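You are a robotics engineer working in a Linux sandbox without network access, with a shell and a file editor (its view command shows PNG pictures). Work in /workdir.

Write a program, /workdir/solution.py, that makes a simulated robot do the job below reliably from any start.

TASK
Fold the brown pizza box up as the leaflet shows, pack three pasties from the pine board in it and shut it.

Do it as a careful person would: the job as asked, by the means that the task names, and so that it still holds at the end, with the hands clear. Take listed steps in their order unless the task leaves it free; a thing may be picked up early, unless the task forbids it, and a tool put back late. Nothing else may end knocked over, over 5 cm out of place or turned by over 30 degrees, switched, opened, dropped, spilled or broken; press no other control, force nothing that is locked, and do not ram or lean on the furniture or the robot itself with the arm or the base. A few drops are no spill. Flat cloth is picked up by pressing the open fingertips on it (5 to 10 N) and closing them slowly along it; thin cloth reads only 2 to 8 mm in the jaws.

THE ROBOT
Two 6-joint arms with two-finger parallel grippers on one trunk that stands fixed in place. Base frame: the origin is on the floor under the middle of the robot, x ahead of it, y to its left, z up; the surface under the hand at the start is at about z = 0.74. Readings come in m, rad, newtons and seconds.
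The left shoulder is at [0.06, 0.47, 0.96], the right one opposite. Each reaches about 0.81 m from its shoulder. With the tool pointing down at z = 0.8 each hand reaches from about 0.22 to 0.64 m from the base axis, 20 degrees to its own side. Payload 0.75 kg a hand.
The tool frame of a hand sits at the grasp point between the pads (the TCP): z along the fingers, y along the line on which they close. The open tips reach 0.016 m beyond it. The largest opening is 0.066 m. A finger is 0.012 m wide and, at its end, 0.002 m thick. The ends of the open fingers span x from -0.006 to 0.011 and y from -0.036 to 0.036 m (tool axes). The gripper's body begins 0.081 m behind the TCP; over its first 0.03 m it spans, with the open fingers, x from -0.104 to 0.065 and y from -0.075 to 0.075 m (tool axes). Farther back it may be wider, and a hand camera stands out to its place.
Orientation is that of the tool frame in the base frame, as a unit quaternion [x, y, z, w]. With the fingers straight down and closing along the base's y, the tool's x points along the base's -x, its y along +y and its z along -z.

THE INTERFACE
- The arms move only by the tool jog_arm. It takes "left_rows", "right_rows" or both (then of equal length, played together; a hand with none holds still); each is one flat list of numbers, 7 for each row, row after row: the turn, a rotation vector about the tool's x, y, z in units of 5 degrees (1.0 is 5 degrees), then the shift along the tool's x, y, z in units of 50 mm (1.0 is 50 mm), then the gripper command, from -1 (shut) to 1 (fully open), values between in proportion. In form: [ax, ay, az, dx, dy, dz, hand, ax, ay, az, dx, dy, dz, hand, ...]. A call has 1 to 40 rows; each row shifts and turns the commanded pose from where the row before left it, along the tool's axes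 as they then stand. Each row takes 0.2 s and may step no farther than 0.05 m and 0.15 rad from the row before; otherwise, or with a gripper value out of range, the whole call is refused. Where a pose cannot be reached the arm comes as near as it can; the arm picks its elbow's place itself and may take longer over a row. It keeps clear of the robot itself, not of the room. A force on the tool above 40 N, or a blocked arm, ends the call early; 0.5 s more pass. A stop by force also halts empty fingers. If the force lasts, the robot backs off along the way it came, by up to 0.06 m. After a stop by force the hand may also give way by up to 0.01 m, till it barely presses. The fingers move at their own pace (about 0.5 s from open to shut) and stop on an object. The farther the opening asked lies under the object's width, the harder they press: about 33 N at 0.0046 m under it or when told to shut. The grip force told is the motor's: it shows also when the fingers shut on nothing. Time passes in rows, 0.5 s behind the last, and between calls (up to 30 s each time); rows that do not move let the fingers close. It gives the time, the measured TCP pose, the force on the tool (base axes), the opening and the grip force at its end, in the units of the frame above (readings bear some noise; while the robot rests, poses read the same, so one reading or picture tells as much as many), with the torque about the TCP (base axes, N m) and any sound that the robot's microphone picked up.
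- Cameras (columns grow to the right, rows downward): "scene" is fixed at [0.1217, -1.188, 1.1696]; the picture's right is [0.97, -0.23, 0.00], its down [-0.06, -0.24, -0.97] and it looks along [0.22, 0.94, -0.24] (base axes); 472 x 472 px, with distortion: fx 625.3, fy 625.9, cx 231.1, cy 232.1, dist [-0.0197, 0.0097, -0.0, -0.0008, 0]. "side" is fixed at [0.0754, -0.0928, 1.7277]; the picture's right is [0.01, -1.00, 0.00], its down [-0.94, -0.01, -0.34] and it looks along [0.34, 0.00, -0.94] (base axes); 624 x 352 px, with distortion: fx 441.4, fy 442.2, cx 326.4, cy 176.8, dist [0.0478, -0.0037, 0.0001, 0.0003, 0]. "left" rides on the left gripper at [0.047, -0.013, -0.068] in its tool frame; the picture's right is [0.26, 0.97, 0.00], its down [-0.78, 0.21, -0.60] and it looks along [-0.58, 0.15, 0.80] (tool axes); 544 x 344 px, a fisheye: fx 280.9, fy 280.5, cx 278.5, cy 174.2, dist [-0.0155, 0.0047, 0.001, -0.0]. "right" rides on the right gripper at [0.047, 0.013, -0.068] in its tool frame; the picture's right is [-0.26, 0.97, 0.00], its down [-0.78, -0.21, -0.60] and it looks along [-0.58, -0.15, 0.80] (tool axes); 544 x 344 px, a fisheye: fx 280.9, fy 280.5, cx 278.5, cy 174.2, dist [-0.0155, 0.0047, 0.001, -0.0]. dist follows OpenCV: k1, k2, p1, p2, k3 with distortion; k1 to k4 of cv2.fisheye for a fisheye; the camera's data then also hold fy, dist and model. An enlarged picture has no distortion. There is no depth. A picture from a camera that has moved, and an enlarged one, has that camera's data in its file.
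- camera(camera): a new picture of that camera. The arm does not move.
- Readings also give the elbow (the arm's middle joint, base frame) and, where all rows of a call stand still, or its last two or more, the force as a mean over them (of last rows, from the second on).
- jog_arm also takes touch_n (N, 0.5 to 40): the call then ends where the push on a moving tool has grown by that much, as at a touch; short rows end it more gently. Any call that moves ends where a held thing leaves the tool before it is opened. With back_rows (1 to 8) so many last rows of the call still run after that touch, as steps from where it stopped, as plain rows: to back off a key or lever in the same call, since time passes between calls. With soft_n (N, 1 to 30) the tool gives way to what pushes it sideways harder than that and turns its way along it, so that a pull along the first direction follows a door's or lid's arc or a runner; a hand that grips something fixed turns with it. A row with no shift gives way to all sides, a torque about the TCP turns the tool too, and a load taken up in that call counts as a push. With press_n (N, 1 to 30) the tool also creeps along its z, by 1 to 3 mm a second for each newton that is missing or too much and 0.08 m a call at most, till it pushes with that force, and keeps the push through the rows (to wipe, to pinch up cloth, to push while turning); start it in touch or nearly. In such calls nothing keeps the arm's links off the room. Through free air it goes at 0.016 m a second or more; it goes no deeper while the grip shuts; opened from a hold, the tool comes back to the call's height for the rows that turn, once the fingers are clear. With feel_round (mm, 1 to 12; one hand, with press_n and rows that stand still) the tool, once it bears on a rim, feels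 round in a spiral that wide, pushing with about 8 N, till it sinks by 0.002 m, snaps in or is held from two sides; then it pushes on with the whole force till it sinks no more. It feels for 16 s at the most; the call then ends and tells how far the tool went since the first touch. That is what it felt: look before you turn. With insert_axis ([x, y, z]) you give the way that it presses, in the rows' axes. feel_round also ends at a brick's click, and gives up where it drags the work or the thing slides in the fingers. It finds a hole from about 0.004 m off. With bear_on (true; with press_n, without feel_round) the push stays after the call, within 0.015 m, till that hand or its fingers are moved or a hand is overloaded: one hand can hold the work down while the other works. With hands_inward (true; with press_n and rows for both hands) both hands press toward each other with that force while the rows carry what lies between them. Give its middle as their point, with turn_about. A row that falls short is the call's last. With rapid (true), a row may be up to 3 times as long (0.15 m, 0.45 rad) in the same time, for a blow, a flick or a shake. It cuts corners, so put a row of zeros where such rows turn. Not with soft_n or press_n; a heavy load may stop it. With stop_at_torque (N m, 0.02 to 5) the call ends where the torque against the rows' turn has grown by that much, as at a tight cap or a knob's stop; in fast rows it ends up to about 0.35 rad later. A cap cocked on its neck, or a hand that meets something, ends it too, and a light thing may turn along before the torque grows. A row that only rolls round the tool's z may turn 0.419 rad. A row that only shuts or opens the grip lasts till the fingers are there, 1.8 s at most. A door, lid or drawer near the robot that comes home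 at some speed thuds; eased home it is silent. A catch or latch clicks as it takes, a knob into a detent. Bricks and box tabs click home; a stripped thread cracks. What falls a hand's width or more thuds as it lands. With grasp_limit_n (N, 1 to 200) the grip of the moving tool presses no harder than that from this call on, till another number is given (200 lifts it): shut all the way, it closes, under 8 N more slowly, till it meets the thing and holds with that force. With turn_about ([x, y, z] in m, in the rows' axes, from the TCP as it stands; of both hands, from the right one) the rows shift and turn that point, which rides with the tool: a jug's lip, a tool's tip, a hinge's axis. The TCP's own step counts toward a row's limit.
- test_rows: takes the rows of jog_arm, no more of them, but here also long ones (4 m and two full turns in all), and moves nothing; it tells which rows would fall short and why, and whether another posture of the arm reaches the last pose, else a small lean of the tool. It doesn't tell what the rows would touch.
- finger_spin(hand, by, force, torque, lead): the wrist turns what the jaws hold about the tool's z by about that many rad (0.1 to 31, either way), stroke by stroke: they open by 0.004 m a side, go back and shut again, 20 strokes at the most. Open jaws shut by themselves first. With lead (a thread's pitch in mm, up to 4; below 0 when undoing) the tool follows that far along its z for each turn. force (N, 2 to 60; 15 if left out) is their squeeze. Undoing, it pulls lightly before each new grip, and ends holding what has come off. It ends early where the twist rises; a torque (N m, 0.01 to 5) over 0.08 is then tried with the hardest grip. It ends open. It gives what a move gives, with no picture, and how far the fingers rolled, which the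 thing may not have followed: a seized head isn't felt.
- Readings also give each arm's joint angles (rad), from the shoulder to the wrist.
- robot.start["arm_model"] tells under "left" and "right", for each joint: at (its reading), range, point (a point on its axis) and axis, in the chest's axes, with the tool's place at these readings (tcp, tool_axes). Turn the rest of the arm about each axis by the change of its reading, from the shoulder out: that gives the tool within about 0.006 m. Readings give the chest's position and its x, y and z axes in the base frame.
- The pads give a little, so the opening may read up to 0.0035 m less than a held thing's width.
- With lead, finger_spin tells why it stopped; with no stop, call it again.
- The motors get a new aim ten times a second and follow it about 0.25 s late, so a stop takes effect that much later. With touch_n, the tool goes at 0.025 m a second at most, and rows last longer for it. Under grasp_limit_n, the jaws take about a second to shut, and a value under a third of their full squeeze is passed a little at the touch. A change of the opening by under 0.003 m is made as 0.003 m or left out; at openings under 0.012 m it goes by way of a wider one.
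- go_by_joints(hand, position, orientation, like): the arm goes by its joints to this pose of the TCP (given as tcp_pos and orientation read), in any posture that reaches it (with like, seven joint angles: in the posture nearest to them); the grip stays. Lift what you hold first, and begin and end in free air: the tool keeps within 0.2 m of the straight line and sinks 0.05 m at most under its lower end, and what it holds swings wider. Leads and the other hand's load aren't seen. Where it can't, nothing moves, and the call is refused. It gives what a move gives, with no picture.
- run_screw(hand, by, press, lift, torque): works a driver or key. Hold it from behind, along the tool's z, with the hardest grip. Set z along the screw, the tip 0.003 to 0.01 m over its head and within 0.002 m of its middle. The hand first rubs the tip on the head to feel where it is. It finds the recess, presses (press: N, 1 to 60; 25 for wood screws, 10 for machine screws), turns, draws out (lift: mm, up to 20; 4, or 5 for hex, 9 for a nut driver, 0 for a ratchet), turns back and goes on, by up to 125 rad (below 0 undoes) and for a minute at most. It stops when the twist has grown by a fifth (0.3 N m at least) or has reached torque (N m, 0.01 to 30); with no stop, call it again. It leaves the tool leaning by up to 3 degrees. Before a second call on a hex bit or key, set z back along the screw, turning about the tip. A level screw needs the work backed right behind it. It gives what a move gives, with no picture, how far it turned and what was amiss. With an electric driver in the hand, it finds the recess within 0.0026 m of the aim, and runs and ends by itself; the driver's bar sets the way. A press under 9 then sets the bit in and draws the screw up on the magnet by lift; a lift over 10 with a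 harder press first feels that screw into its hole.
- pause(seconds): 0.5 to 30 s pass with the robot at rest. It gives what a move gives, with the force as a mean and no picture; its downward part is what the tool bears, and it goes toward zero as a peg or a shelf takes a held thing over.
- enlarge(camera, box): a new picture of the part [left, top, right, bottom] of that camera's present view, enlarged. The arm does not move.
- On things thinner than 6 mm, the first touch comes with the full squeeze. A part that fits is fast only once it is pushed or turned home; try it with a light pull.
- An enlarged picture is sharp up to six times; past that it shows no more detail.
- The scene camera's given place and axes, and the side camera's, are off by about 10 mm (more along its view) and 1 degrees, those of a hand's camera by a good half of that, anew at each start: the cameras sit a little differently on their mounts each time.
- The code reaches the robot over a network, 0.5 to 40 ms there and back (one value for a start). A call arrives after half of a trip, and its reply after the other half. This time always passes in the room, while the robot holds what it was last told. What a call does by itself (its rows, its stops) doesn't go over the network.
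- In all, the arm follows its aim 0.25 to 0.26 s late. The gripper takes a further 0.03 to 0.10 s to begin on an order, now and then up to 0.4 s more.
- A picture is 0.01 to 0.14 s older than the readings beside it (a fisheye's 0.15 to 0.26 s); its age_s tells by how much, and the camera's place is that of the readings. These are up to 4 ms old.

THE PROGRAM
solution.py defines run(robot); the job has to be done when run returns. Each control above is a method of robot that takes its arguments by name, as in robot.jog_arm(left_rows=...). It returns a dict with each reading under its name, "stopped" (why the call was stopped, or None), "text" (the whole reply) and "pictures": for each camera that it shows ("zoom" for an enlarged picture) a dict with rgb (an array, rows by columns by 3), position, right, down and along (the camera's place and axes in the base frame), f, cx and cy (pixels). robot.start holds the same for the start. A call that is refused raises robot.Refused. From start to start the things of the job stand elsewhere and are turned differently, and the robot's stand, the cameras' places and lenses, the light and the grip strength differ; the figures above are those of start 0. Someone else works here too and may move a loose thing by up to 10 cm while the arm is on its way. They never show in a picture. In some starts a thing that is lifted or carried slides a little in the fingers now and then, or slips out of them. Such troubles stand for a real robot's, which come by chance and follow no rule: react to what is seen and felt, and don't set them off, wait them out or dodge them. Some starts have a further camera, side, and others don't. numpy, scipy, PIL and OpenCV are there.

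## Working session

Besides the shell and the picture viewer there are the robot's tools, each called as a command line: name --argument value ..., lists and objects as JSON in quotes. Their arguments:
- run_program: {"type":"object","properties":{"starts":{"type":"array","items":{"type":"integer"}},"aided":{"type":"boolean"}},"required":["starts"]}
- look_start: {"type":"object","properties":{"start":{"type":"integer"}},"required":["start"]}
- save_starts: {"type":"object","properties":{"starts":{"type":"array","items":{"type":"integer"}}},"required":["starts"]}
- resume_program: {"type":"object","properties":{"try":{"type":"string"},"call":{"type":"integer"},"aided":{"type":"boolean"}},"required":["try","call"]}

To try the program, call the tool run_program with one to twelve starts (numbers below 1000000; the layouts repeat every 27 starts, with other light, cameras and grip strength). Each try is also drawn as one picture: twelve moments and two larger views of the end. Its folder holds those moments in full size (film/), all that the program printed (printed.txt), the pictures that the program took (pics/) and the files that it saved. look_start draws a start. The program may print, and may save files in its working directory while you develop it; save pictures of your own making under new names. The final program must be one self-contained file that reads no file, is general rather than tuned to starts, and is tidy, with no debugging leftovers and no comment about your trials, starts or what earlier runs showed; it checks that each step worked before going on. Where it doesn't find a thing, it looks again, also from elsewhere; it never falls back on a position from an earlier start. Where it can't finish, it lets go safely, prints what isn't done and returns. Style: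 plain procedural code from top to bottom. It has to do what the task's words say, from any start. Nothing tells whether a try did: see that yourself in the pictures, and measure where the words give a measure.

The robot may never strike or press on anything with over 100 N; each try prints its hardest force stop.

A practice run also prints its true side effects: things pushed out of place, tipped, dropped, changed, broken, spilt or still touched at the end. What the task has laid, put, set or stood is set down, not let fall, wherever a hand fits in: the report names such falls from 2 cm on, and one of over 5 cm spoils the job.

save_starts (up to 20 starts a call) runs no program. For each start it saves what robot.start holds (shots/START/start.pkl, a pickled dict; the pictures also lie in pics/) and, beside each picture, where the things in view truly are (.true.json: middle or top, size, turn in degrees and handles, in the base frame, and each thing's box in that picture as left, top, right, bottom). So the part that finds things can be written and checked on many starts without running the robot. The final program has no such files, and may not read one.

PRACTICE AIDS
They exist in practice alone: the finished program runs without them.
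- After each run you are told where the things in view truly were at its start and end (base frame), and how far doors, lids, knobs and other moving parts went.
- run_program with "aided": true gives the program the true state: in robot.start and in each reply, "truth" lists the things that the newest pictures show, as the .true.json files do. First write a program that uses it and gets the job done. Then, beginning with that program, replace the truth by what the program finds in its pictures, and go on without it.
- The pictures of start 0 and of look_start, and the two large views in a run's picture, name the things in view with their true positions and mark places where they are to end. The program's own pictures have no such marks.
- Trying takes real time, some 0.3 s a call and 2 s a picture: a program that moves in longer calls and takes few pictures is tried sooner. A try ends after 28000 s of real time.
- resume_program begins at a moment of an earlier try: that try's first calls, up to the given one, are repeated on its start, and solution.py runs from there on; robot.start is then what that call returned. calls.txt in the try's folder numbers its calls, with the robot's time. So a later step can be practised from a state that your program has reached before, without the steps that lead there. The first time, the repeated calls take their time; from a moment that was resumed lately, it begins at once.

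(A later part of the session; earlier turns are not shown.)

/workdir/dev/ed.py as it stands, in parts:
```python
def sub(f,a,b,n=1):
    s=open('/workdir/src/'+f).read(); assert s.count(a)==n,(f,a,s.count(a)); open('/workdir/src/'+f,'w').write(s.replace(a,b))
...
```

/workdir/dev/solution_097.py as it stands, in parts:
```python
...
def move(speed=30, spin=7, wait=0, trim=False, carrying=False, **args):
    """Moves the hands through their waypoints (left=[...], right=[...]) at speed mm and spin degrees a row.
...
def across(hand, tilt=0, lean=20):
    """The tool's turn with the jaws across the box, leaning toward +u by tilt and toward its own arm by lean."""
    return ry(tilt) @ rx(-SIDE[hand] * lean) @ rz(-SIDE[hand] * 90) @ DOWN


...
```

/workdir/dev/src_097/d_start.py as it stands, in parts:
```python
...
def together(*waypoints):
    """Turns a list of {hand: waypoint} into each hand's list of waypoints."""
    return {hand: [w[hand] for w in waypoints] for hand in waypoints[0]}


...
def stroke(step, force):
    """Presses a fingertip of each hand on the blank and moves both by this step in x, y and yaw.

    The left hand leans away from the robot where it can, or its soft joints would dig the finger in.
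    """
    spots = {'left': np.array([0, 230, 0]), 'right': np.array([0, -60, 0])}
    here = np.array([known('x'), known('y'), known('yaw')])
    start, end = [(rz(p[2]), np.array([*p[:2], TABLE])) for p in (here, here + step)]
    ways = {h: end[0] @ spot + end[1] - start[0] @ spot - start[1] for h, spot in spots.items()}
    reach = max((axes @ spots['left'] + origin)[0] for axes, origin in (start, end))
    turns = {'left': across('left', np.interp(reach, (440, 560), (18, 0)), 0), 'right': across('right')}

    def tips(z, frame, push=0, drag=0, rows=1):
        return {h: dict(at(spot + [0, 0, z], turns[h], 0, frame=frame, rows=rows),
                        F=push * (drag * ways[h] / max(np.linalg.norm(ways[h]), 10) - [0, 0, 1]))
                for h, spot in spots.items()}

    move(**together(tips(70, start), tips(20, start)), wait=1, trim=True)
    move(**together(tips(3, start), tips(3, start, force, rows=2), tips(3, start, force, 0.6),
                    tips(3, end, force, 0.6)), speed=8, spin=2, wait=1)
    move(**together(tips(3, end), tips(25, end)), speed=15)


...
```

```bash
cd /workdir; python - <<'E'
import sys; sys.path.insert(0,'dev')
from ed import sub
f='d_start.py'
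sub(f,"The left hand leans away from the robot where it can, or its soft joints would dig the finger in.",
      "The left hand's soft joints dig the finger in as it goes outward, so it leans away from the robot and presses less.")
sub(f,"""'right': across('right')}

""","""'right': across('right')}
    forces = {'left': force * np.interp(ways['left'][0], (0, 80), (1, 0.65)), 'right': force}

""")
sub(f,"F=push * (drag","F=push * forces[h] * (drag")
sub(f,"""    move(**together(tips(3, start), tips(3, start, force, rows=2), tips(3, start, force, 0.6),
                    tips(3, end, force, 0.6)), speed=8, spin=2, wait=1)""",
"""    move(**together(tips(3, start), tips(3, start, 1, rows=2), tips(3, start, 1, 0.6), tips(3, end, 1, 0.6)),
         speed=5, spin=2, wait=1)""")
E
cat src/[a-y]_*.py > solution.py; python -m py_compile solution.py && awk 'length>125' solution.py | wc -l; diff solution.py dev/solution_097.py; cp solution.py dev/solution_101.py
```

```text
0
682c682
<     The left hand's soft joints dig the finger in as it goes outward, so it leans away from the robot and presses less.
---
>     The left hand leans away from the robot where it can, or its soft joints would dig the finger in.
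690d689
<     forces = {'left': force * np.interp(ways['left'][0], (0, 80), (1, 0.65)), 'right': force}
694c693
<                         F=push * forces[h] * (drag * ways[h] / max(np.linalg.norm(ways[h]), 10) - [0, 0, 1]))
---
>                         F=push * (drag * ways[h] / max(np.linalg.norm(ways[h]), 10) - [0, 0, 1]))
698,699c697,698
<     move(**together(tips(3, start), tips(3, start, 1, rows=2), tips(3, start, 1, 0.6), tips(3, end, 1, 0.6)),
<          speed=5, spin=2, wait=1)
---
>     move(**together(tips(3, start), tips(3, start, force, rows=2), tips(3, start, force, 0.6),
>                     tips(3, end, force, 0.6)), speed=8, spin=2, wait=1)
```

run_program --starts '[512,513,514,515,516,517,518,519,521,523,526,530]'

```text
start 512: the program ran to its end; ended at 716 s after 378 calls; force stops 0; side effects: none; picture: runs/101_start512/film.png
truly, at the start (base frame, m): brown pizza box middle [0.348, 0.008, 0.741], turned -1.0 degrees; pasty middle [0.501, -0.338, 0.764], turned -100.0 degrees; brown pizza box inside top [0.348, 0.01, 0.743], turned -1.0 degrees; pasty middle [0.423, -0.321, 0.764], turned -108.0 degrees; pasty middle [0.345, -0.304, 0.764], turned -97.0 degrees; brown pizza box left side middle [0.233, 0.011, 0.741], turned to 0.0 degrees (shut 90.0, open 0.0); brown pizza box left front ear middle [0.23, -0.112, 0.741], turned to -0.0 degrees (shut 90.0, open 0.0); brown pizza box front wall middle [0.346, -0.112, 0.741], turned to -0.0 degrees (shut 90.0, open 0.0); brown pizza box wall top middle [0.345, -0.14, 0.741], turned to -0.0 degrees (shut 90.0, open 0.0); brown pizza box inner wall middle [0.345, -0.167, 0.741], turned to 0.0 degrees (shut 90.0, open 0.0); brown pizza box left back ear middle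 [0.235, 0.131, 0.741], turned to 0.0 degrees (shut 90.0, open 0.0); brown pizza box back wall middle [0.351, 0.129, 0.741], turned to -0.0 degrees (shut 90.0, open 0.0); brown pizza box right side middle [0.464, 0.006, 0.741], turned to 0.0 degrees (shut 90.0, open 0.0); brown pizza box right front ear middle [0.461, -0.116, 0.741], turned to -0.0 degrees (shut 90.0, open 0.0); pine board middle [0.423, -0.321, 0.746], turned -103.0 degrees; brown pizza box right back ear middle [0.466, 0.126, 0.741], turned to 0.0 degrees (shut 90.0, open 0.0)
truly, at the end (base frame, m): brown pizza box middle [0.377, -0.058, 0.741], turned 0.0 degrees; pasty middle [0.379, 0.0, 0.755], turned 179.0 degrees; brown pizza box inside top [0.377, -0.057, 0.743], turned 0.0 degrees; pasty middle [0.344, -0.082, 0.755], turned -90.0 degrees; pasty middle [0.411, -0.084, 0.755], turned -91.0 degrees; brown pizza box wall top middle [0.376, -0.152, 0.79], turned to 89.5 degrees (shut 90.0, open 0.0); brown pizza box lid flap middle [0.376, -0.144, 0.769], turned to 86.7 degrees (shut 90.0, open 0.0); brown pizza box front wall middle [0.376, -0.155, 0.766], turned to 89.4 degrees (shut 90.0, open 0.0); brown pizza box inner wall middle [0.376, -0.148, 0.766], turned to 89.7 degrees (shut 90.0, open 0.0); brown pizza box left front ear middle [0.314, -0.151, 0.766], turned to 89.6 degrees (shut 90.0, open 0.0); brown pizza box right front ear middle [0.439, -0.152, 0.766], turned to 89.6 degrees (shut 90.0, open 0.0); brown pizza box lid middle [0.377, -0.051, 0.789], turned to 92.9 degrees (shut 90.0, open 0.0); brown pizza box left lid wing middle [0.292, -0.054, 0.77], turned to 95.9 degrees (shut 90.0, open 0.0); brown pizza box left side middle [0.285, -0.058, 0.766], turned to 89.3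 degrees (shut 90.0, open 0.0); brown pizza box right lid wing middle [0.462, -0.055, 0.77], turned to 95.7 degrees (shut 90.0, open 0.0); pine board middle [0.421, -0.321, 0.746], turned -103.0 degrees
truly, parts that move: brown pizza box left side turns from 90 (shut) to 0 (open) degrees: 0 at the start, 0 to 144.5 on the way, 89.3 at the end; brown pizza box left front ear turns from 90 (shut) to 0 (open) degrees: -0 at the start, -23.2 to 156.7 on the way, 89.6 at the end; brown pizza box front wall turns from 90 (shut) to 0 (open) degrees: -0 at the start, -0 to 90.5 on the way, 89.4 at the end; brown pizza box wall top turns from 90 (shut) to 0 (open) degrees: -0 at the start, -0 to 98 on the way, 89.5 at the end; brown pizza box inner wall turns from 90 (shut) to 0 (open) degrees: 0 at the start, 0 to 107.7 on the way, 89.7 at the end; brown pizza box left back ear turns from 90 (shut) to 0 (open) degrees: 0 at the start, -23.3 to 166 on the way, 89.4 at the end; brown pizza box back wall turns from 90 (shut) to 0 (open) degrees: -0 at the start, -0.4 to 90.5 on the way, 87.4 at the end; brown pizza box right side turns from 90 (shut) to 0 (open) degrees: 0 at the start, 0 to 146.8 on the way, 89.3 at the end
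The box is folded, packed and shut.

start 513: the program ran to its end; ended at 720 s after 380 calls; force stops 0; side effects: none; picture: runs/101_start513/film.png
truly, at the start (base frame, m): brown pizza box middle [0.374, -0.015, 0.741], turned -1.0 degrees; pasty middle [0.516, -0.297, 0.764], turned -88.0 degrees; brown pizza box inside top [0.374, -0.014, 0.743], turned -1.0 degrees; pasty middle [0.436, -0.296, 0.764], turned -96.0 degrees; pasty middle [0.356, -0.295, 0.764], turned -85.0 degrees; brown pizza box left side middle [0.259, -0.013, 0.741], turned to 0.0 degrees (shut 90.0, open 0.0); brown pizza box left front ear middle [0.256, -0.135, 0.741], turned to -0.0 degrees (shut 90.0, open 0.0); brown pizza box left back ear middle [0.262, 0.108, 0.741], turned to 0.0 degrees (shut 90.0, open 0.0); brown pizza box front wall middle [0.372, -0.136, 0.741], turned to -0.0 degrees (shut 90.0, open 0.0); brown pizza box back wall middle [0.377, 0.105, 0.741], turned to -0.0 degrees (shut 90.0, open 0.0); brown pizza box wall top middle [0.371, -0.163, 0.741], turned to -0.0 degrees (shut 90.0, open 0.0); brown pizza box inner wall middle [0.37, -0.19, 0.741], turned to 0.0 degrees (shut 90.0, open 0.0); brown pizza box right side middle [0.49, -0.018, 0.741], turned to 0.0 degrees (shut 90.0, open 0.0); brown pizza box right front ear middle [0.487, -0.14, 0.741], turned to -0.0 degrees (shut 90.0, open 0.0); brown pizza box right back ear middle [0.493, 0.102, 0.741], turned to 0.0 degrees (shut 90.0, open 0.0); brown pizza box left lid wing middle [0.274, 0.227, 0.741], turned to 0.0 degrees (shut 90.0, open 0.0)
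truly, at the end (base frame, m): brown pizza box middle [0.376, -0.058, 0.741], turned -1.0 degrees; pasty middle [0.376, 0.0, 0.755], turned 177.0 degrees; brown pizza box inside top [0.376, -0.056, 0.743], turned -1.0 degrees; pasty middle [0.344, -0.082, 0.755], turned -94.0 degrees; pasty middle [0.409, -0.085, 0.755], turned -91.0 degrees; brown pizza box wall top middle [0.374, -0.151, 0.79], turned to 89.2 degrees (shut 90.0, open 0.0); brown pizza box lid flap middle [0.374, -0.143, 0.771], turned to 87.2 degrees (shut 90.0, open 0.0); brown pizza box front wall middle [0.374, -0.155, 0.766], turned to 89.4 degrees (shut 90.0, open 0.0); brown pizza box inner wall middle [0.374, -0.148, 0.766], turned to 89.9 degrees (shut 90.0, open 0.0); brown pizza box left front ear middle [0.312, -0.15, 0.766], turned to 89.6 degrees (shut 90.0, open 0.0); brown pizza box right front ear middle [0.437, -0.153, 0.766], turned to 89.6 degrees (shut 90.0, open 0.0); brown pizza box lid middle [0.377, -0.051, 0.79], turned to 92.4 degrees (shut 90.0, open 0.0); brown pizza box left lid wing middle [0.291, -0.052, 0.771], turned to 95.5 degrees (shut 90.0, open 0.0); brown pizza box left side middle [0.285, -0.056, 0.766], turned to 89.2 degrees (shut 90.0, open 0.0); pine board middle [0.435, -0.295, 0.746], turned -91.0 degrees; brown pizza box right lid wing middle [0.462, -0.056, 0.771], turned to 95.7 degrees (shut 90.0, open 0.0)
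truly, parts that move: brown pizza box left side turns from 90 (shut) to 0 (open) degrees: 0 at the start, 0 to 144.5 on the way, 89.2 at the end; brown pizza box left front ear turns from 90 (shut) to 0 (open) degrees: -0 at the start, -23.1 to 156.9 on the way, 89.6 at the end; brown pizza box left back ear turns from 90 (shut) to 0 (open) degrees: 0 at the start, -23.1 to 169.2 on the way, 89.4 at the end; brown pizza box front wall turns from 90 (shut) to 0 (open) degrees: -0 at the start, -0 to 90.5 on the way, 89.4 at the end; brown pizza box back wall turns from 90 (shut) to 0 (open) degrees: -0 at the start, -0.1 to 90.5 on the way, 87.4 at the end; brown pizza box wall top turns from 90 (shut) to 0 (open) degrees: -0 at the start, -0 to 97 on the way, 89.2 at the end; brown pizza box inner wall turns from 90 (shut) to 0 (open) degrees: 0 at the start, 0 to 113.7 on the way, 89.9 at the end; brown pizza box right side turns from 90 (shut) to 0 (open) degrees: 0 at the start, 0 to 146.6 on the way, 89.2 at the end
The box is folded, packed and shut.

start 514: the program ran to its end; ended at 802 s after 439 calls; force stops 0; side effects: none; picture: runs/101_start514/film.png
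truly, at the start (base frame, m): brown pizza box middle [0.329, -0.002, 0.741], turned -23.0 degrees; pasty middle [0.537, -0.321, 0.764], turned -74.0 degrees; brown pizza box inside top [0.33, -0.001, 0.743], turned -23.0 degrees; pasty middle [0.381, -0.356, 0.764], turned -71.0 degrees; pasty middle [0.459, -0.338, 0.764], turned -82.0 degrees; brown pizza box left side middle [0.223, 0.044, 0.741], turned to 0.0 degrees (shut 90.0, open 0.0); brown pizza box front wall middle [0.281, -0.113, 0.741], turned to -0.0 degrees (shut 90.0, open 0.0); brown pizza box left front ear middle [0.175, -0.069, 0.741], turned to -0.0 degrees (shut 90.0, open 0.0); brown pizza box wall top middle [0.27, -0.138, 0.741], turned to -0.0 degrees (shut 90.0, open 0.0); brown pizza box back wall middle [0.377, 0.109, 0.741], turned to -0.0 degrees (shut 90.0, open 0.0); brown pizza box right side middle [0.435, -0.048, 0.741], turned to 0.0 degrees (shut 90.0, open 0.0); brown pizza box inner wall middle [0.26, -0.163, 0.741], turned to 0.0 degrees (shut 90.0, open 0.0); brown pizza box left back ear middle [0.271, 0.154, 0.741], turned to 0.0 degrees (shut 90.0, open 0.0); brown pizza box right front ear middle [0.387, -0.16, 0.741], turned to -0.0 degrees (shut 90.0, open 0.0); brown pizza box right back ear middle [0.483, 0.062, 0.741], turned to 0.0 degrees (shut 90.0, open 0.0); pine board middle [0.459, -0.338, 0.746], turned -77.0 degrees
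truly, at the end (base frame, m): brown pizza box middle [0.378, -0.048, 0.741], turned 0.0 degrees; pasty middle [0.375, 0.01, 0.755], turned 180.0 degrees; brown pizza box inside top [0.378, -0.046, 0.743], turned 0.0 degrees; pasty middle [0.346, -0.073, 0.755], turned -90.0 degrees; pasty middle [0.409, -0.076, 0.755], turned -90.0 degrees; brown pizza box wall top middle [0.378, -0.142, 0.79], turned to 89.8 degrees (shut 90.0, open 0.0); brown pizza box lid flap middle [0.378, -0.133, 0.771], turned to 87.2 degrees (shut 90.0, open 0.0); brown pizza box front wall middle [0.378, -0.145, 0.766], turned to 89.4 degrees (shut 90.0, open 0.0); brown pizza box inner wall middle [0.378, -0.138, 0.766], turned to 89.4 degrees (shut 90.0, open 0.0); brown pizza box left front ear middle [0.316, -0.142, 0.766], turned to 89.6 degrees (shut 90.0, open 0.0); brown pizza box right front ear middle [0.441, -0.141, 0.766], turned to 89.6 degrees (shut 90.0, open 0.0); brown pizza box lid middle [0.378, -0.041, 0.79], turned to 92.4 degrees (shut 90.0, open 0.0); brown pizza box left lid wing middle [0.293, -0.045, 0.771], turned to 95.8 degrees (shut 90.0, open 0.0); brown pizza box left side middle [0.286, -0.049, 0.766], turned to 89.2 degrees (shut 90.0, open 0.0); brown pizza box right lid wing middle [0.463, -0.044, 0.771], turned to 95.7 degrees (shut 90.0, open 0.0); brown pizza box right side middle [0.47, -0.048, 0.766], turned to 89.2 degrees (shut 90.0, open 0.0)
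truly, parts that move: brown pizza box left side turns from 90 (shut) to 0 (open) degrees: 0 at the start, 0 to 147.1 on the way, 89.2 at the end; brown pizza box front wall turns from 90 (shut) to 0 (open) degrees: -0 at the start, -0 to 90.5 on the way, 89.4 at the end; brown pizza box left front ear turns from 90 (shut) to 0 (open) degrees: -0 at the start, -29.4 to 154.1 on the way, 89.6 at the end; brown pizza box wall top turns from 90 (shut) to 0 (open) degrees: -0 at the start, -0 to 97.7 on the way, 89.8 at the end; brown pizza box back wall turns from 90 (shut) to 0 (open) degrees: -0 at the start, -0.6 to 90.5 on the way, 87.4 at the end; brown pizza box right side turns from 90 (shut) to 0 (open) degrees: 0 at the start, 0 to 146.8 on the way, 89.2 at the end; brown pizza box inner wall turns from 90 (shut) to 0 (open) degrees: 0 at the start, 0 to 109.2 on the way, 89.4 at the end; brown pizza box left back ear turns from 90 (shut) to 0 (open) degrees: 0 at the start, -29.4 to 167.9 on the way, 89.4 at the end
carry_pasty: stopped in row 5 (right hand): the held thing left the tool; the commanded pose is now the measured one
The box is folded, packed and shut.

start 515: the program ran to its end; ended at 743 s after 401 calls; force stops 0; side effects: none; picture: runs/101_start515/film.png
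truly, at the start (base frame, m): brown pizza box middle [0.353, 0.025, 0.741], turned -19.0 degrees; pasty middle [0.472, -0.351, 0.764], turned -101.0 degrees; brown pizza box inside top [0.354, 0.027, 0.743], turned -19.0 degrees; pasty middle [0.317, -0.312, 0.764], turned -98.0 degrees; pasty middle [0.395, -0.332, 0.764], turned -109.0 degrees; brown pizza box front wall middle [0.313, -0.089, 0.741], turned to -0.0 degrees (shut 90.0, open 0.0); brown pizza box right side middle [0.462, -0.013, 0.741], turned to 0.0 degrees (shut 90.0, open 0.0); brown pizza box left side middle [0.244, 0.064, 0.741], turned to 0.0 degrees (shut 90.0, open 0.0); brown pizza box wall top middle [0.304, -0.114, 0.741], turned to -0.0 degrees (shut 90.0, open 0.0); brown pizza box back wall middle [0.393, 0.139, 0.741], turned to -0.0 degrees (shut 90.0, open 0.0); brown pizza box right front ear middle [0.421, -0.129, 0.741], turned to -0.0 degrees (shut 90.0, open 0.0); brown pizza box inner wall middle [0.295, -0.14, 0.741], turned to 0.0 degrees (shut 90.0, open 0.0); brown pizza box left front ear middle [0.203, -0.052, 0.741], turned to -0.0 degrees (shut 90.0, open 0.0); brown pizza box right back ear middle [0.502, 0.1, 0.741], turned to 0.0 degrees (shut 90.0, open 0.0); brown pizza box left back ear middle [0.284, 0.177, 0.741], turned to 0.0 degrees (shut 90.0, open 0.0); pine board middle [0.395, -0.332, 0.746], turned -104.0 degrees
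truly, at the end (base frame, m): brown pizza box middle [0.379, -0.054, 0.741], turned -1.0 degrees; pasty middle [0.382, 0.001, 0.755], turned 178.0 degrees; brown pizza box inside top [0.379, -0.052, 0.743], turned -1.0 degrees; pasty middle [0.345, -0.079, 0.755], turned -91.0 degrees; pasty middle [0.413, -0.078, 0.755], turned -92.0 degrees; brown pizza box wall top middle [0.378, -0.147, 0.79], turned to 89.6 degrees (shut 90.0, open 0.0); brown pizza box lid flap middle [0.378, -0.139, 0.77], turned to 87.1 degrees (shut 90.0, open 0.0); brown pizza box front wall middle [0.378, -0.151, 0.766], turned to 89.4 degrees (shut 90.0, open 0.0); brown pizza box inner wall middle [0.378, -0.143, 0.766], turned to 89.5 degrees (shut 90.0, open 0.0); brown pizza box left front ear middle [0.315, -0.146, 0.766], turned to 89.6 degrees (shut 90.0, open 0.0); brown pizza box right front ear middle [0.44, -0.148, 0.766], turned to 89.6 degrees (shut 90.0, open 0.0); brown pizza box lid middle [0.379, -0.047, 0.79], turned to 92.5 degrees (shut 90.0, open 0.0); brown pizza box left lid wing middle [0.294, -0.049, 0.771], turned to 95.6 degrees (shut 90.0, open 0.0); brown pizza box left side middle [0.287, -0.053, 0.766], turned to 89.2 degrees (shut 90.0, open 0.0); brown pizza box right lid wing middle [0.464, -0.051, 0.771], turned to 95.5 degrees (shut 90.0, open 0.0); brown pizza box right side middle [0.471, -0.055, 0.766], turned to 89.2 degrees (shut 90.0, open 0.0)
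truly, parts that move: brown pizza box front wall turns from 90 (shut) to 0 (open) degrees: -0 at the start, -0 to 90.5 on the way, 89.4 at the end; brown pizza box right side turns from 90 (shut) to 0 (open) degrees: 0 at the start, 0 to 149.2 on the way, 89.2 at the end; brown pizza box left side turns from 90 (shut) to 0 (open) degrees: 0 at the start, 0 to 147.1 on the way, 89.2 at the end; brown pizza box wall top turns from 90 (shut) to 0 (open) degrees: -0 at the start, -0 to 98.1 on the way, 89.6 at the end; brown pizza box back wall turns from 90 (shut) to 0 (open) degrees: -0 at the start, -0.2 to 90.5 on the way, 87.4 at the end; brown pizza box right front ear turns from 90 (shut) to 0 (open) degrees: -0 at the start, -38.3 to 167.2 on the way, 89.6 at the end; brown pizza box inner wall turns from 90 (shut) to 0 (open) degrees: 0 at the start, 0 to 111.6 on the way, 89.5 at the end; brown pizza box left front ear turns from 90 (shut) to 0 (open) degrees: -0 at the start, -27.9 to 152.3 on the way, 89.6 at the end
The box is folded, packed and shut.

start 516: the program ran to its end; ended at 741 s after 397 calls; force stops 0; side effects: none; picture: runs/101_start516/film.png
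truly, at the start (base frame, m): brown pizza box middle [0.464, -0.033, 0.741], turned -12.0 degrees; pasty middle [0.442, -0.323, 0.764], turned -92.0 degrees; brown pizza box inside top [0.465, -0.031, 0.743], turned -12.0 degrees; pasty middle [0.362, -0.326, 0.764], turned -81.0 degrees; pasty middle [0.522, -0.319, 0.764], turned -84.0 degrees; brown pizza box left side middle [0.351, -0.008, 0.741], turned to 0.0 degrees (shut 90.0, open 0.0); brown pizza box left back ear middle [0.377, 0.11, 0.741], turned to 0.0 degrees (shut 90.0, open 0.0); brown pizza box back wall middle [0.49, 0.085, 0.741], turned to -0.0 degrees (shut 90.0, open 0.0); brown pizza box left front ear middle [0.325, -0.127, 0.741], turned to -0.0 degrees (shut 90.0, open 0.0); pine board middle [0.442, -0.323, 0.746], turned -87.0 degrees; brown pizza box left lid wing middle [0.412, 0.224, 0.741], turned to 0.0 degrees (shut 90.0, open 0.0); brown pizza box front wall middle [0.438, -0.151, 0.741], turned to -0.0 degrees (shut 90.0, open 0.0); brown pizza box wall top middle [0.432, -0.177, 0.741], turned to -0.0 degrees (shut 90.0, open 0.0); brown pizza box inner wall middle [0.427, -0.204, 0.741], turned to 0.0 degrees (shut 90.0, open 0.0); brown pizza box lid middle [0.515, 0.198, 0.741], turned to 0.0 degrees (shut 90.0, open 0.0); brown pizza box right side middle [0.577, -0.057, 0.741], turned to 0.0 degrees (shut 90.0, open 0.0)
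truly, at the end (base frame, m): brown pizza box middle [0.375, -0.037, 0.741], turned -1.0 degrees; pasty middle [0.373, 0.018, 0.755], turned 180.0 degrees; brown pizza box inside top [0.375, -0.035, 0.743], turned -1.0 degrees; pasty middle [0.339, -0.064, 0.755], turned -91.0 degrees; pasty middle [0.406, -0.064, 0.755], turned -91.0 degrees; brown pizza box wall top middle [0.373, -0.131, 0.79], turned to 89.6 degrees (shut 90.0, open 0.0); brown pizza box front wall middle [0.373, -0.134, 0.766], turned to 89.4 degrees (shut 90.0, open 0.0); brown pizza box lid flap middle [0.374, -0.123, 0.769], turned to 87.3 degrees (shut 90.0, open 0.0); brown pizza box inner wall middle [0.373, -0.127, 0.766], turned to 89.5 degrees (shut 90.0, open 0.0); brown pizza box left front ear middle [0.311, -0.129, 0.766], turned to 89.6 degrees (shut 90.0, open 0.0); brown pizza box right front ear middle [0.436, -0.132, 0.766], turned to 89.6 degrees (shut 90.0, open 0.0); brown pizza box lid middle [0.375, -0.03, 0.789], turned to 92.4 degrees (shut 90.0, open 0.0); brown pizza box left lid wing middle [0.29, -0.032, 0.77], turned to 95.5 degrees (shut 90.0, open 0.0); brown pizza box left side middle [0.283, -0.035, 0.766], turned to 89.2 degrees (shut 90.0, open 0.0); brown pizza box right lid wing middle [0.46, -0.035, 0.77], turned to 95.7 degrees (shut 90.0, open 0.0); brown pizza box right side middle [0.467, -0.039, 0.766], turned to 89.3 degrees (shut 90.0, open 0.0)
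truly, parts that move: brown pizza box left side turns from 90 (shut) to 0 (open) degrees: 0 at the start, 0 to 142.9 on the way, 89.2 at the end; brown pizza box left back ear turns from 90 (shut) to 0 (open) degrees: 0 at the start, -18.6 to 169.8 on the way, 89.4 at the end; brown pizza box back wall turns from 90 (shut) to 0 (open) degrees: -0 at the start, -0.1 to 90.5 on the way, 88 at the end; brown pizza box left front ear turns from 90 (shut) to 0 (open) degrees: -0 at the start, -18.7 to 156.1 on the way, 89.6 at the end; brown pizza box left lid wing turns from 90 (shut) to 0 (open) degrees: 0 at the start, 0 to 172 on the way, 95.5 at the end; brown pizza box front wall turns from 90 (shut) to 0 (open) degrees: -0 at the start, -0 to 90.5 on the way, 89.4 at the end; brown pizza box wall top turns from 90 (shut) to 0 (open) degrees: -0 at the start, -0 to 98 on the way, 89.6 at the end; brown pizza box inner wall turns from 90 (shut) to 0 (open) degrees: 0 at the start, 0 to 114.4 on the way, 89.5 at the end
The box is folded, packed and shut.

start 517: the program ran to its end; ended at 721 s after 382 calls; force stops 0; side effects: none; picture: runs/101_start517/film.png
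truly, at the start (base frame, m): brown pizza box middle [0.423, 0.022, 0.741], turned 19.0 degrees; pasty middle [0.529, -0.318, 0.764], turned -93.0 degrees; brown pizza box inside top [0.422, 0.024, 0.743], turned 19.0 degrees; pasty middle [0.45, -0.309, 0.764], turned -101.0 degrees; pasty middle [0.37, -0.301, 0.764], turned -90.0 degrees; brown pizza box left side middle [0.314, -0.016, 0.741], turned to 0.0 degrees (shut 90.0, open 0.0); brown pizza box left back ear middle [0.274, 0.098, 0.741], turned to 0.0 degrees (shut 90.0, open 0.0); brown pizza box left front ear middle [0.354, -0.131, 0.741], turned to -0.0 degrees (shut 90.0, open 0.0); brown pizza box back wall middle [0.383, 0.136, 0.741], turned to -0.0 degrees (shut 90.0, open 0.0); brown pizza box front wall middle [0.463, -0.092, 0.741], turned to -0.0 degrees (shut 90.0, open 0.0); pine board middle [0.45, -0.309, 0.746], turned -96.0 degrees; brown pizza box left lid wing middle [0.244, 0.213, 0.741], turned to 0.0 degrees (shut 90.0, open 0.0); brown pizza box wall top middle [0.472, -0.118, 0.741], turned to -0.0 degrees (shut 90.0, open 0.0); brown pizza box inner wall middle [0.48, -0.143, 0.741], turned to 0.0 degrees (shut 90.0, open 0.0); brown pizza box lid middle [0.345, 0.245, 0.741], turned to -0.0 degrees (shut 90.0, open 0.0); brown pizza box right side middle [0.532, 0.06, 0.741], turned to 0.0 degrees (shut 90.0, open 0.0)
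truly, at the end (base frame, m): brown pizza box middle [0.379, -0.058, 0.741], turned -2.0 degrees; pasty middle [0.378, -0.002, 0.755], turned 178.0 degrees; brown pizza box inside top [0.379, -0.056, 0.743], turned -2.0 degrees; pasty middle [0.343, -0.085, 0.755], turned -92.0 degrees; pasty middle [0.407, -0.086, 0.755], turned -91.0 degrees; brown pizza box wall top middle [0.375, -0.151, 0.79], turned to 89.1 degrees (shut 90.0, open 0.0); brown pizza box lid flap middle [0.376, -0.143, 0.77], turned to 87.0 degrees (shut 90.0, open 0.0); brown pizza box front wall middle [0.375, -0.155, 0.766], turned to 89.4 degrees (shut 90.0, open 0.0); brown pizza box inner wall middle [0.375, -0.148, 0.766], turned to 90.1 degrees (shut 90.0, open 0.0); brown pizza box left front ear middle [0.313, -0.149, 0.766], turned to 89.6 degrees (shut 90.0, open 0.0); brown pizza box right front ear middle [0.438, -0.154, 0.766], turned to 89.6 degrees (shut 90.0, open 0.0); brown pizza box lid middle [0.379, -0.051, 0.79], turned to 92.6 degrees (shut 90.0, open 0.0); brown pizza box left lid wing middle [0.293, -0.051, 0.771], turned to 95.1 degrees (shut 90.0, open 0.0); brown pizza box left side middle [0.287, -0.055, 0.766], turned to 89.2 degrees (shut 90.0, open 0.0); brown pizza box right lid wing middle [0.464, -0.057, 0.771], turned to 95.1 degrees (shut 90.0, open 0.0); brown pizza box right side middle [0.47, -0.061, 0.766], turned to 89.2 degrees (shut 90.0, open 0.0)
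truly, parts that move: brown pizza box left side turns from 90 (shut) to 0 (open) degrees: 0 at the start, 0 to 145.2 on the way, 89.2 at the end; brown pizza box left back ear turns from 90 (shut) to 0 (open) degrees: 0 at the start, -25.2 to 168.5 on the way, 89.4 at the end; brown pizza box left front ear turns from 90 (shut) to 0 (open) degrees: -0 at the start, -25.2 to 155.2 on the way, 89.6 at the end; brown pizza box back wall turns from 90 (shut) to 0 (open) degrees: -0 at the start, -0.4 to 90.5 on the way, 87.4 at the end; brown pizza box front wall turns from 90 (shut) to 0 (open) degrees: -0 at the start, -0 to 90.6 on the way, 89.4 at the end; brown pizza box left lid wing turns from 90 (shut) to 0 (open) degrees: 0 at the start, 0 to 172 on the way, 95.1 at the end; brown pizza box wall top turns from 90 (shut) to 0 (open) degrees: -0 at the start, -0 to 97.3 on the way, 89.1 at the end; brown pizza box inner wall turns from 90 (shut) to 0 (open) degrees: 0 at the start, 0 to 110.4 on the way, 90.1 at the end
The box is folded, packed and shut.

start 518: the program ran to its end; ended at 733 s after 395 calls; force stops 0; side effects: none; picture: runs/101_start518/film.png
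truly, at the start (base frame, m): brown pizza box middle [0.423, 0.028, 0.741], turned 24.0 degrees; pasty middle [0.372, -0.309, 0.764], turned -108.0 degrees; brown pizza box inside top [0.422, 0.03, 0.743], turned 24.0 degrees; pasty middle [0.445, -0.341, 0.764], turned -119.0 degrees; pasty middle [0.519, -0.373, 0.764], turned -111.0 degrees; brown pizza box left side middle [0.317, -0.018, 0.741], turned to 0.0 degrees (shut 90.0, open 0.0); brown pizza box left back ear middle [0.269, 0.092, 0.741], turned to 0.0 degrees (shut 90.0, open 0.0); brown pizza box back wall middle [0.374, 0.139, 0.741], turned to -0.0 degrees (shut 90.0, open 0.0); pine board middle [0.445, -0.341, 0.746], turned -114.0 degrees; brown pizza box left front ear middle [0.366, -0.13, 0.741], turned to -0.0 degrees (shut 90.0, open 0.0); brown pizza box front wall middle [0.471, -0.082, 0.741], turned to -0.0 degrees (shut 90.0, open 0.0); brown pizza box wall top middle [0.482, -0.107, 0.741], turned to -0.0 degrees (shut 90.0, open 0.0); brown pizza box right side middle [0.529, 0.075, 0.741], turned to 0.0 degrees (shut 90.0, open 0.0); brown pizza box right back ear middle [0.48, 0.185, 0.741], turned to 0.0 degrees (shut 90.0, open 0.0); brown pizza box inner wall middle [0.493, -0.132, 0.741], turned to 0.0 degrees (shut 90.0, open 0.0); brown pizza box left lid wing middle [0.23, 0.206, 0.741], turned to 0.0 degrees (shut 90.0, open 0.0)
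truly, at the end (base frame, m): brown pizza box middle [0.377, -0.05, 0.741], turned -1.0 degrees; pasty middle [0.381, 0.006, 0.755], turned 178.0 degrees; brown pizza box inside top [0.377, -0.049, 0.743], turned -1.0 degrees; pasty middle [0.344, -0.073, 0.755], turned -92.0 degrees; pasty middle [0.409, -0.078, 0.755], turned -92.0 degrees; brown pizza box wall top middle [0.375, -0.144, 0.79], turned to 89.3 degrees (shut 90.0, open 0.0); brown pizza box lid flap middle [0.375, -0.136, 0.77], turned to 87.1 degrees (shut 90.0, open 0.0); brown pizza box front wall middle [0.375, -0.147, 0.766], turned to 89.4 degrees (shut 90.0, open 0.0); brown pizza box inner wall middle [0.375, -0.14, 0.766], turned to 89.9 degrees (shut 90.0, open 0.0); brown pizza box left front ear middle [0.313, -0.142, 0.766], turned to 89.6 degrees (shut 90.0, open 0.0); brown pizza box right front ear middle [0.438, -0.145, 0.766], turned to 89.6 degrees (shut 90.0, open 0.0); brown pizza box lid middle [0.378, -0.043, 0.79], turned to 92.5 degrees (shut 90.0, open 0.0); brown pizza box left lid wing middle [0.292, -0.044, 0.771], turned to 95.6 degrees (shut 90.0, open 0.0); brown pizza box left side middle [0.286, -0.048, 0.766], turned to 89.2 degrees (shut 90.0, open 0.0); brown pizza box right lid wing middle [0.463, -0.049, 0.771], turned to 95.3 degrees (shut 90.0, open 0.0); brown pizza box right side middle [0.469, -0.053, 0.766], turned to 89.2 degrees (shut 90.0, open 0.0)
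truly, parts that move: brown pizza box left side turns from 90 (shut) to 0 (open) degrees: 0 at the start, 0 to 146.7 on the way, 89.2 at the end; brown pizza box left back ear turns from 90 (shut) to 0 (open) degrees: 0 at the start, -27.9 to 165.6 on the way, 89.4 at the end; brown pizza box back wall turns from 90 (shut) to 0 (open) degrees: -0 at the start, -0.7 to 90.5 on the way, 87.4 at the end; brown pizza box left front ear turns from 90 (shut) to 0 (open) degrees: -0 at the start, -27.9 to 157.5 on the way, 89.6 at the end; brown pizza box front wall turns from 90 (shut) to 0 (open) degrees: -0 at the start, -0 to 90.5 on the way, 89.4 at the end; brown pizza box wall top turns from 90 (shut) to 0 (open) degrees: -0 at the start, -0 to 97.4 on the way, 89.3 at the end; brown pizza box right side turns from 90 (shut) to 0 (open) degrees: 0 at the start, 0 to 146.8 on the way, 89.2 at the end; brown pizza box right back ear turns from 90 (shut) to 0 (open) degrees: 0 at the start, -27.9 to 170.5 on the way, 89.4 at the end
The box is folded, packed and shut.

start 519: the program ran to its end; ended at 731 s after 391 calls; force stops 0; side effects: none; picture: runs/101_start519/film.png
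truly, at the start (base frame, m): brown pizza box middle [0.399, 0.026, 0.741], turned -18.0 degrees; pasty middle [0.357, -0.295, 0.764], turned -86.0 degrees; brown pizza box inside top [0.399, 0.028, 0.743], turned -18.0 degrees; pasty middle [0.516, -0.301, 0.764], turned -89.0 degrees; pasty middle [0.436, -0.298, 0.764], turned -97.0 degrees; pine board middle [0.436, -0.298, 0.746], turned -92.0 degrees; brown pizza box left side middle [0.289, 0.063, 0.741], turned to 0.0 degrees (shut 90.0, open 0.0); brown pizza box left back ear middle [0.327, 0.177, 0.741], turned to 0.0 degrees (shut 90.0, open 0.0); brown pizza box back wall middle [0.437, 0.141, 0.741], turned to -0.0 degrees (shut 90.0, open 0.0); brown pizza box left front ear middle [0.251, -0.054, 0.741], turned to -0.0 degrees (shut 90.0, open 0.0); brown pizza box front wall middle [0.361, -0.088, 0.741], turned to -0.0 degrees (shut 90.0, open 0.0); brown pizza box right front ear middle [0.47, -0.126, 0.741], turned to -0.0 degrees (shut 90.0, open 0.0); brown pizza box inner wall middle [0.344, -0.14, 0.741], turned to 0.0 degrees (shut 90.0, open 0.0); brown pizza box wall top middle [0.352, -0.114, 0.741], turned to -0.0 degrees (shut 90.0, open 0.0); brown pizza box right side middle [0.509, -0.01, 0.741], turned to 0.0 degrees (shut 90.0, open 0.0); brown pizza box right back ear middle [0.546, 0.104, 0.741], turned to 0.0 degrees (shut 90.0, open 0.0)
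truly, at the end (base frame, m): brown pizza box middle [0.375, -0.056, 0.741], turned -1.0 degrees; pasty middle [0.376, -0.001, 0.755], turned 179.0 degrees; brown pizza box inside top [0.375, -0.054, 0.743], turned -1.0 degrees; pasty middle [0.34, -0.081, 0.755], turned -91.0 degrees; pasty middle [0.406, -0.079, 0.755], turned -90.0 degrees; brown pizza box wall top middle [0.374, -0.149, 0.79], turned to 90.4 degrees (shut 90.0, open 0.0); brown pizza box front wall middle [0.374, -0.152, 0.766], turned to 89.4 degrees (shut 90.0, open 0.0); brown pizza box inner wall middle [0.374, -0.145, 0.766], turned to 88.8 degrees (shut 90.0, open 0.0); brown pizza box lid flap middle [0.374, -0.141, 0.766], turned to 86.1 degrees (shut 90.0, open 0.0); brown pizza box left front ear middle [0.311, -0.148, 0.766], turned to 89.6 degrees (shut 90.0, open 0.0); brown pizza box right front ear middle [0.436, -0.15, 0.766], turned to 89.6 degrees (shut 90.0, open 0.0); brown pizza box lid middle [0.375, -0.048, 0.788], turned to 93.6 degrees (shut 90.0, open 0.0); brown pizza box left lid wing middle [0.29, -0.05, 0.769], turned to 94.7 degrees (shut 90.0, open 0.0); brown pizza box left side middle [0.284, -0.054, 0.766], turned to 89.4 degrees (shut 90.0, open 0.0); pine board middle [0.438, -0.298, 0.746], turned -92.0 degrees; brown pizza box right lid wing middle [0.461, -0.053, 0.769], turned to 94.8 degrees (shut 90.0, open 0.0)
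truly, parts that move: brown pizza box left side turns from 90 (shut) to 0 (open) degrees: 0 at the start, 0 to 147.1 on the way, 89.4 at the end; brown pizza box left back ear turns from 90 (shut) to 0 (open) degrees: 0 at the start, -29.5 to 165.2 on the way, 89.4 at the end; brown pizza box back wall turns from 90 (shut) to 0 (open) degrees: -0 at the start, -0.3 to 90.5 on the way, 87.5 at the end; brown pizza box left front ear turns from 90 (shut) to 0 (open) degrees: -0 at the start, -29.2 to 160.9 on the way, 89.6 at the end; brown pizza box front wall turns from 90 (shut) to 0 (open) degrees: -0 at the start, -0 to 90.5 on the way, 89.4 at the end; brown pizza box right front ear turns from 90 (shut) to 0 (open) degrees: -0 at the start, -24.1 to 167.5 on the way, 89.6 at the end; brown pizza box inner wall turns from 90 (shut) to 0 (open) degrees: 0 at the start, 0 to 110.6 on the way, 88.8 at the end; brown pizza box wall top turns from 90 (shut) to 0 (open) degrees: -0 at the start, -0.1 to 96.9 on the way, 90.4 at the end
The box is folded, packed and shut.

start 521: the program ran to its end; ended at 715 s after 383 calls; force stops 0; side effects: none; picture: runs/101_start521/film.png
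truly, at the start (base frame, m): brown pizza box middle [0.404, 0.031, 0.741], turned 1.0 degrees; pasty middle [0.43, -0.31, 0.764], turned -107.0 degrees; brown pizza box inside top [0.404, 0.033, 0.743], turned 1.0 degrees; pasty middle [0.508, -0.326, 0.764], turned -99.0 degrees; pasty middle [0.352, -0.294, 0.764], turned -96.0 degrees; brown pizza box left side middle [0.289, 0.029, 0.741], turned to 0.0 degrees (shut 90.0, open 0.0); pine board middle [0.43, -0.31, 0.746], turned -102.0 degrees; brown pizza box left back ear middle [0.287, 0.149, 0.741], turned to 0.0 degrees (shut 90.0, open 0.0); brown pizza box left front ear middle [0.291, -0.093, 0.741], turned to -0.0 degrees (shut 90.0, open 0.0); brown pizza box back wall middle [0.402, 0.152, 0.741], turned to -0.0 degrees (shut 90.0, open 0.0); brown pizza box front wall middle [0.406, -0.09, 0.741], turned to -0.0 degrees (shut 90.0, open 0.0); brown pizza box wall top middle [0.407, -0.117, 0.741], turned to -0.0 degrees (shut 90.0, open 0.0); brown pizza box inner wall middle [0.407, -0.144, 0.741], turned to 0.0 degrees (shut 90.0, open 0.0); brown pizza box right side middle [0.52, 0.033, 0.741], turned to 0.0 degrees (shut 90.0, open 0.0); brown pizza box left lid wing middle [0.294, 0.269, 0.741], turned to 0.0 degrees (shut 90.0, open 0.0); brown pizza box right back ear middle [0.518, 0.153, 0.741], turned to 0.0 degrees (shut 90.0, open 0.0)
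truly, at the end (base frame, m): brown pizza box middle [0.373, -0.051, 0.741], turned -1.0 degrees; pasty middle [0.371, 0.007, 0.755], turned 179.0 degrees; brown pizza box inside top [0.373, -0.049, 0.743], turned -1.0 degrees; pasty middle [0.341, -0.075, 0.755], turned -91.0 degrees; pasty middle [0.405, -0.078, 0.755], turned -91.0 degrees; brown pizza box wall top middle [0.371, -0.144, 0.79], turned to 89.7 degrees (shut 90.0, open 0.0); brown pizza box lid flap middle [0.371, -0.136, 0.77], turned to 87.1 degrees (shut 90.0, open 0.0); brown pizza box front wall middle [0.371, -0.148, 0.766], turned to 89.4 degrees (shut 90.0, open 0.0); brown pizza box inner wall middle [0.371, -0.141, 0.766], turned to 89.4 degrees (shut 90.0, open 0.0); brown pizza box left front ear middle [0.309, -0.144, 0.766], turned to 89.6 degrees (shut 90.0, open 0.0); brown pizza box right front ear middle [0.434, -0.145, 0.766], turned to 89.6 degrees (shut 90.0, open 0.0); brown pizza box lid middle [0.373, -0.044, 0.79], turned to 92.5 degrees (shut 90.0, open 0.0); brown pizza box left lid wing middle [0.288, -0.046, 0.771], turned to 96.0 degrees (shut 90.0, open 0.0); brown pizza box left side middle [0.281, -0.05, 0.766], turned to 89.2 degrees (shut 90.0, open 0.0); brown pizza box right lid wing middle [0.458, -0.048, 0.771], turned to 95.9 degrees (shut 90.0, open 0.0); pine board middle [0.43, -0.31, 0.746], turned -102.0 degrees
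truly, parts that move: brown pizza box left side turns from 90 (shut) to 0 (open) degrees: 0 at the start, 0 to 145.6 on the way, 89.2 at the end; brown pizza box left back ear turns from 90 (shut) to 0 (open) degrees: 0 at the start, -26.4 to 164.6 on the way, 89.4 at the end; brown pizza box left front ear turns from 90 (shut) to 0 (open) degrees: -0 at the start, -26.3 to 156.3 on the way, 89.6 at the end; brown pizza box back wall turns from 90 (shut) to 0 (open) degrees: -0 at the start, -0.3 to 90.5 on the way, 87.4 at the end; brown pizza box front wall turns from 90 (shut) to 0 (open) degrees: -0 at the start, -0 to 90.6 on the way, 89.4 at the end; brown pizza box wall top turns from 90 (shut) to 0 (open) degrees: -0 at the start, -0 to 97.6 on the way, 89.7 at the end; brown pizza box inner wall turns from 90 (shut) to 0 (open) degrees: 0 at the start, 0 to 112.5 on the way, 89.4 at the end; brown pizza box right side turns from 90 (shut) to 0 (open) degrees: 0 at the start, 0 to 146.9 on the way, 89.3 at the end
The box is folded, packed and shut.

start 523: the program ran to its end; ended at 708 s after 374 calls; force stops 0; side effects: none; picture: runs/101_start523/film.png
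truly, at the start (base frame, m): brown pizza box middle [0.374, -0.042, 0.741], turned -24.0 degrees; pasty middle [0.289, -0.34, 0.764], turned -81.0 degrees; brown pizza box inside top [0.375, -0.04, 0.743], turned -24.0 degrees; pasty middle [0.449, -0.333, 0.764], turned -84.0 degrees; pasty middle [0.369, -0.336, 0.764], turned -92.0 degrees; brown pizza box left side middle [0.268, 0.005, 0.741], turned to 0.0 degrees (shut 90.0, open 0.0); brown pizza box back wall middle [0.423, 0.069, 0.741], turned to -0.0 degrees (shut 90.0, open 0.0); brown pizza box left back ear middle [0.317, 0.115, 0.741], turned to 0.0 degrees (shut 90.0, open 0.0); pine board middle [0.369, -0.336, 0.746], turned -87.0 degrees; brown pizza box front wall middle [0.325, -0.152, 0.741], turned to -0.0 degrees (shut 90.0, open 0.0); brown pizza box right side middle [0.48, -0.089, 0.741], turned to 0.0 degrees (shut 90.0, open 0.0); brown pizza box left front ear middle [0.219, -0.107, 0.741], turned to -0.0 degrees (shut 90.0, open 0.0); brown pizza box right back ear middle [0.528, 0.021, 0.741], turned to 0.0 degrees (shut 90.0, open 0.0); brown pizza box wall top middle [0.314, -0.177, 0.741], turned to -0.0 degrees (shut 90.0, open 0.0); brown pizza box inner wall middle [0.303, -0.202, 0.741], turned to 0.0 degrees (shut 90.0, open 0.0); brown pizza box lid middle [0.47, 0.174, 0.741], turned to 0.0 degrees (shut 90.0, open 0.0)
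truly, at the end (base frame, m): brown pizza box middle [0.378, -0.055, 0.741], turned -1.0 degrees; pasty middle [0.378, 0.002, 0.755], turned 179.0 degrees; brown pizza box inside top [0.378, -0.053, 0.743], turned -1.0 degrees; pasty middle [0.344, -0.081, 0.755], turned -91.0 degrees; pasty middle [0.41, -0.085, 0.755], turned -91.0 degrees; brown pizza box wall top middle [0.376, -0.149, 0.79], turned to 89.3 degrees (shut 90.0, open 0.0); brown pizza box lid flap middle [0.377, -0.14, 0.769], turned to 86.7 degrees (shut 90.0, open 0.0); brown pizza box front wall middle [0.376, -0.152, 0.766], turned to 89.4 degrees (shut 90.0, open 0.0); brown pizza box inner wall middle [0.376, -0.145, 0.766], turned to 89.9 degrees (shut 90.0, open 0.0); brown pizza box left front ear middle [0.314, -0.148, 0.766], turned to 89.6 degrees (shut 90.0, open 0.0); brown pizza box right front ear middle [0.439, -0.15, 0.766], turned to 89.6 degrees (shut 90.0, open 0.0); brown pizza box lid middle [0.378, -0.048, 0.789], turned to 92.9 degrees (shut 90.0, open 0.0); brown pizza box left lid wing middle [0.293, -0.05, 0.77], turned to 95.7 degrees (shut 90.0, open 0.0); brown pizza box left side middle [0.286, -0.054, 0.766], turned to 89.3 degrees (shut 90.0, open 0.0); brown pizza box right lid wing middle [0.463, -0.053, 0.77], turned to 95.5 degrees (shut 90.0, open 0.0); pine board middle [0.369, -0.336, 0.746], turned -87.0 degrees
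truly, parts that move: brown pizza box left side turns from 90 (shut) to 0 (open) degrees: 0 at the start, 0 to 145.4 on the way, 89.3 at the end; brown pizza box back wall turns from 90 (shut) to 0 (open) degrees: -0 at the start, -0.1 to 90.5 on the way, 87.4 at the end; brown pizza box left back ear turns from 90 (shut) to 0 (open) degrees: 0 at the start, -25.7 to 168.7 on the way, 89.4 at the end; brown pizza box front wall turns from 90 (shut) to 0 (open) degrees: -0 at the start, -0 to 90.5 on the way, 89.4 at the end; brown pizza box right side turns from 90 (shut) to 0 (open) degrees: 0 at the start, 0 to 146.6 on the way, 89.3 at the end; brown pizza box left front ear turns from 90 (shut) to 0 (open) degrees: -0 at the start, -24.4 to 153.1 on the way, 89.6 at the end; brown pizza box right back ear turns from 90 (shut) to 0 (open) degrees: 0 at the start, -27.9 to 169.9 on the way, 89.4 at the end; brown pizza box wall top turns from 90 (shut) to 0 (open) degrees: -0 at the start, -0 to 97 on the way, 89.3 at the end
The box is folded, packed and shut.

start 526: the program ran to its end; ended at 725 s after 384 calls; force stops 0; side effects: none; picture: runs/101_start526/film.png
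truly, at the start (base frame, m): brown pizza box middle [0.432, 0.007, 0.741], turned 26.0 degrees; pasty middle [0.331, -0.316, 0.764], turned -90.0 degrees; brown pizza box inside top [0.431, 0.008, 0.743], turned 26.0 degrees; pasty middle [0.411, -0.309, 0.764], turned -82.0 degrees; pasty middle [0.251, -0.323, 0.764], turned -79.0 degrees; brown pizza box left side middle [0.328, -0.044, 0.741], turned to 0.0 degrees (shut 90.0, open 0.0); brown pizza box left back ear middle [0.276, 0.064, 0.741], turned to 0.0 degrees (shut 90.0, open 0.0); brown pizza box back wall middle [0.379, 0.115, 0.741], turned to -0.0 degrees (shut 90.0, open 0.0); brown pizza box left front ear middle [0.382, -0.154, 0.741], turned to -0.0 degrees (shut 90.0, open 0.0); brown pizza box front wall middle [0.485, -0.102, 0.741], turned to -0.0 degrees (shut 90.0, open 0.0); brown pizza box right side middle [0.536, 0.057, 0.741], turned to 0.0 degrees (shut 90.0, open 0.0); brown pizza box wall top middle [0.497, -0.127, 0.741], turned to -0.0 degrees (shut 90.0, open 0.0); pine board middle [0.331, -0.316, 0.746], turned -85.0 degrees; brown pizza box right back ear middle [0.483, 0.165, 0.741], turned to 0.0 degrees (shut 90.0, open 0.0); brown pizza box left lid wing middle [0.232, 0.176, 0.741], turned to 0.0 degrees (shut 90.0, open 0.0); brown pizza box lid middle [0.329, 0.219, 0.741], turned to 0.0 degrees (shut 90.0, open 0.0)
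truly, at the end (base frame, m): brown pizza box middle [0.38, -0.056, 0.741], turned -1.0 degrees; pasty middle [0.38, -0.002, 0.755], turned 179.0 degrees; brown pizza box inside top [0.38, -0.054, 0.743], turned -1.0 degrees; pasty middle [0.344, -0.079, 0.755], turned -91.0 degrees; pasty middle [0.41, -0.085, 0.755], turned -92.0 degrees; brown pizza box wall top middle [0.379, -0.15, 0.79], turned to 89.6 degrees (shut 90.0, open 0.0); brown pizza box front wall middle [0.378, -0.153, 0.766], turned to 89.4 degrees (shut 90.0, open 0.0); brown pizza box inner wall middle [0.379, -0.146, 0.766], turned to 89.5 degrees (shut 90.0, open 0.0); brown pizza box lid flap middle [0.379, -0.141, 0.766], turned to 86.0 degrees (shut 90.0, open 0.0); brown pizza box left front ear middle [0.316, -0.149, 0.766], turned to 89.6 degrees (shut 90.0, open 0.0); brown pizza box right front ear middle [0.441, -0.151, 0.766], turned to 89.6 degrees (shut 90.0, open 0.0); brown pizza box lid middle [0.38, -0.049, 0.788], turned to 93.7 degrees (shut 90.0, open 0.0); brown pizza box left lid wing middle [0.295, -0.051, 0.769], turned to 95.1 degrees (shut 90.0, open 0.0); brown pizza box left side middle [0.288, -0.055, 0.766], turned to 89.4 degrees (shut 90.0, open 0.0); pine board middle [0.329, -0.316, 0.746], turned -85.0 degrees; brown pizza box right lid wing middle [0.465, -0.053, 0.769], turned to 95.6 degrees (shut 90.0, open 0.0)
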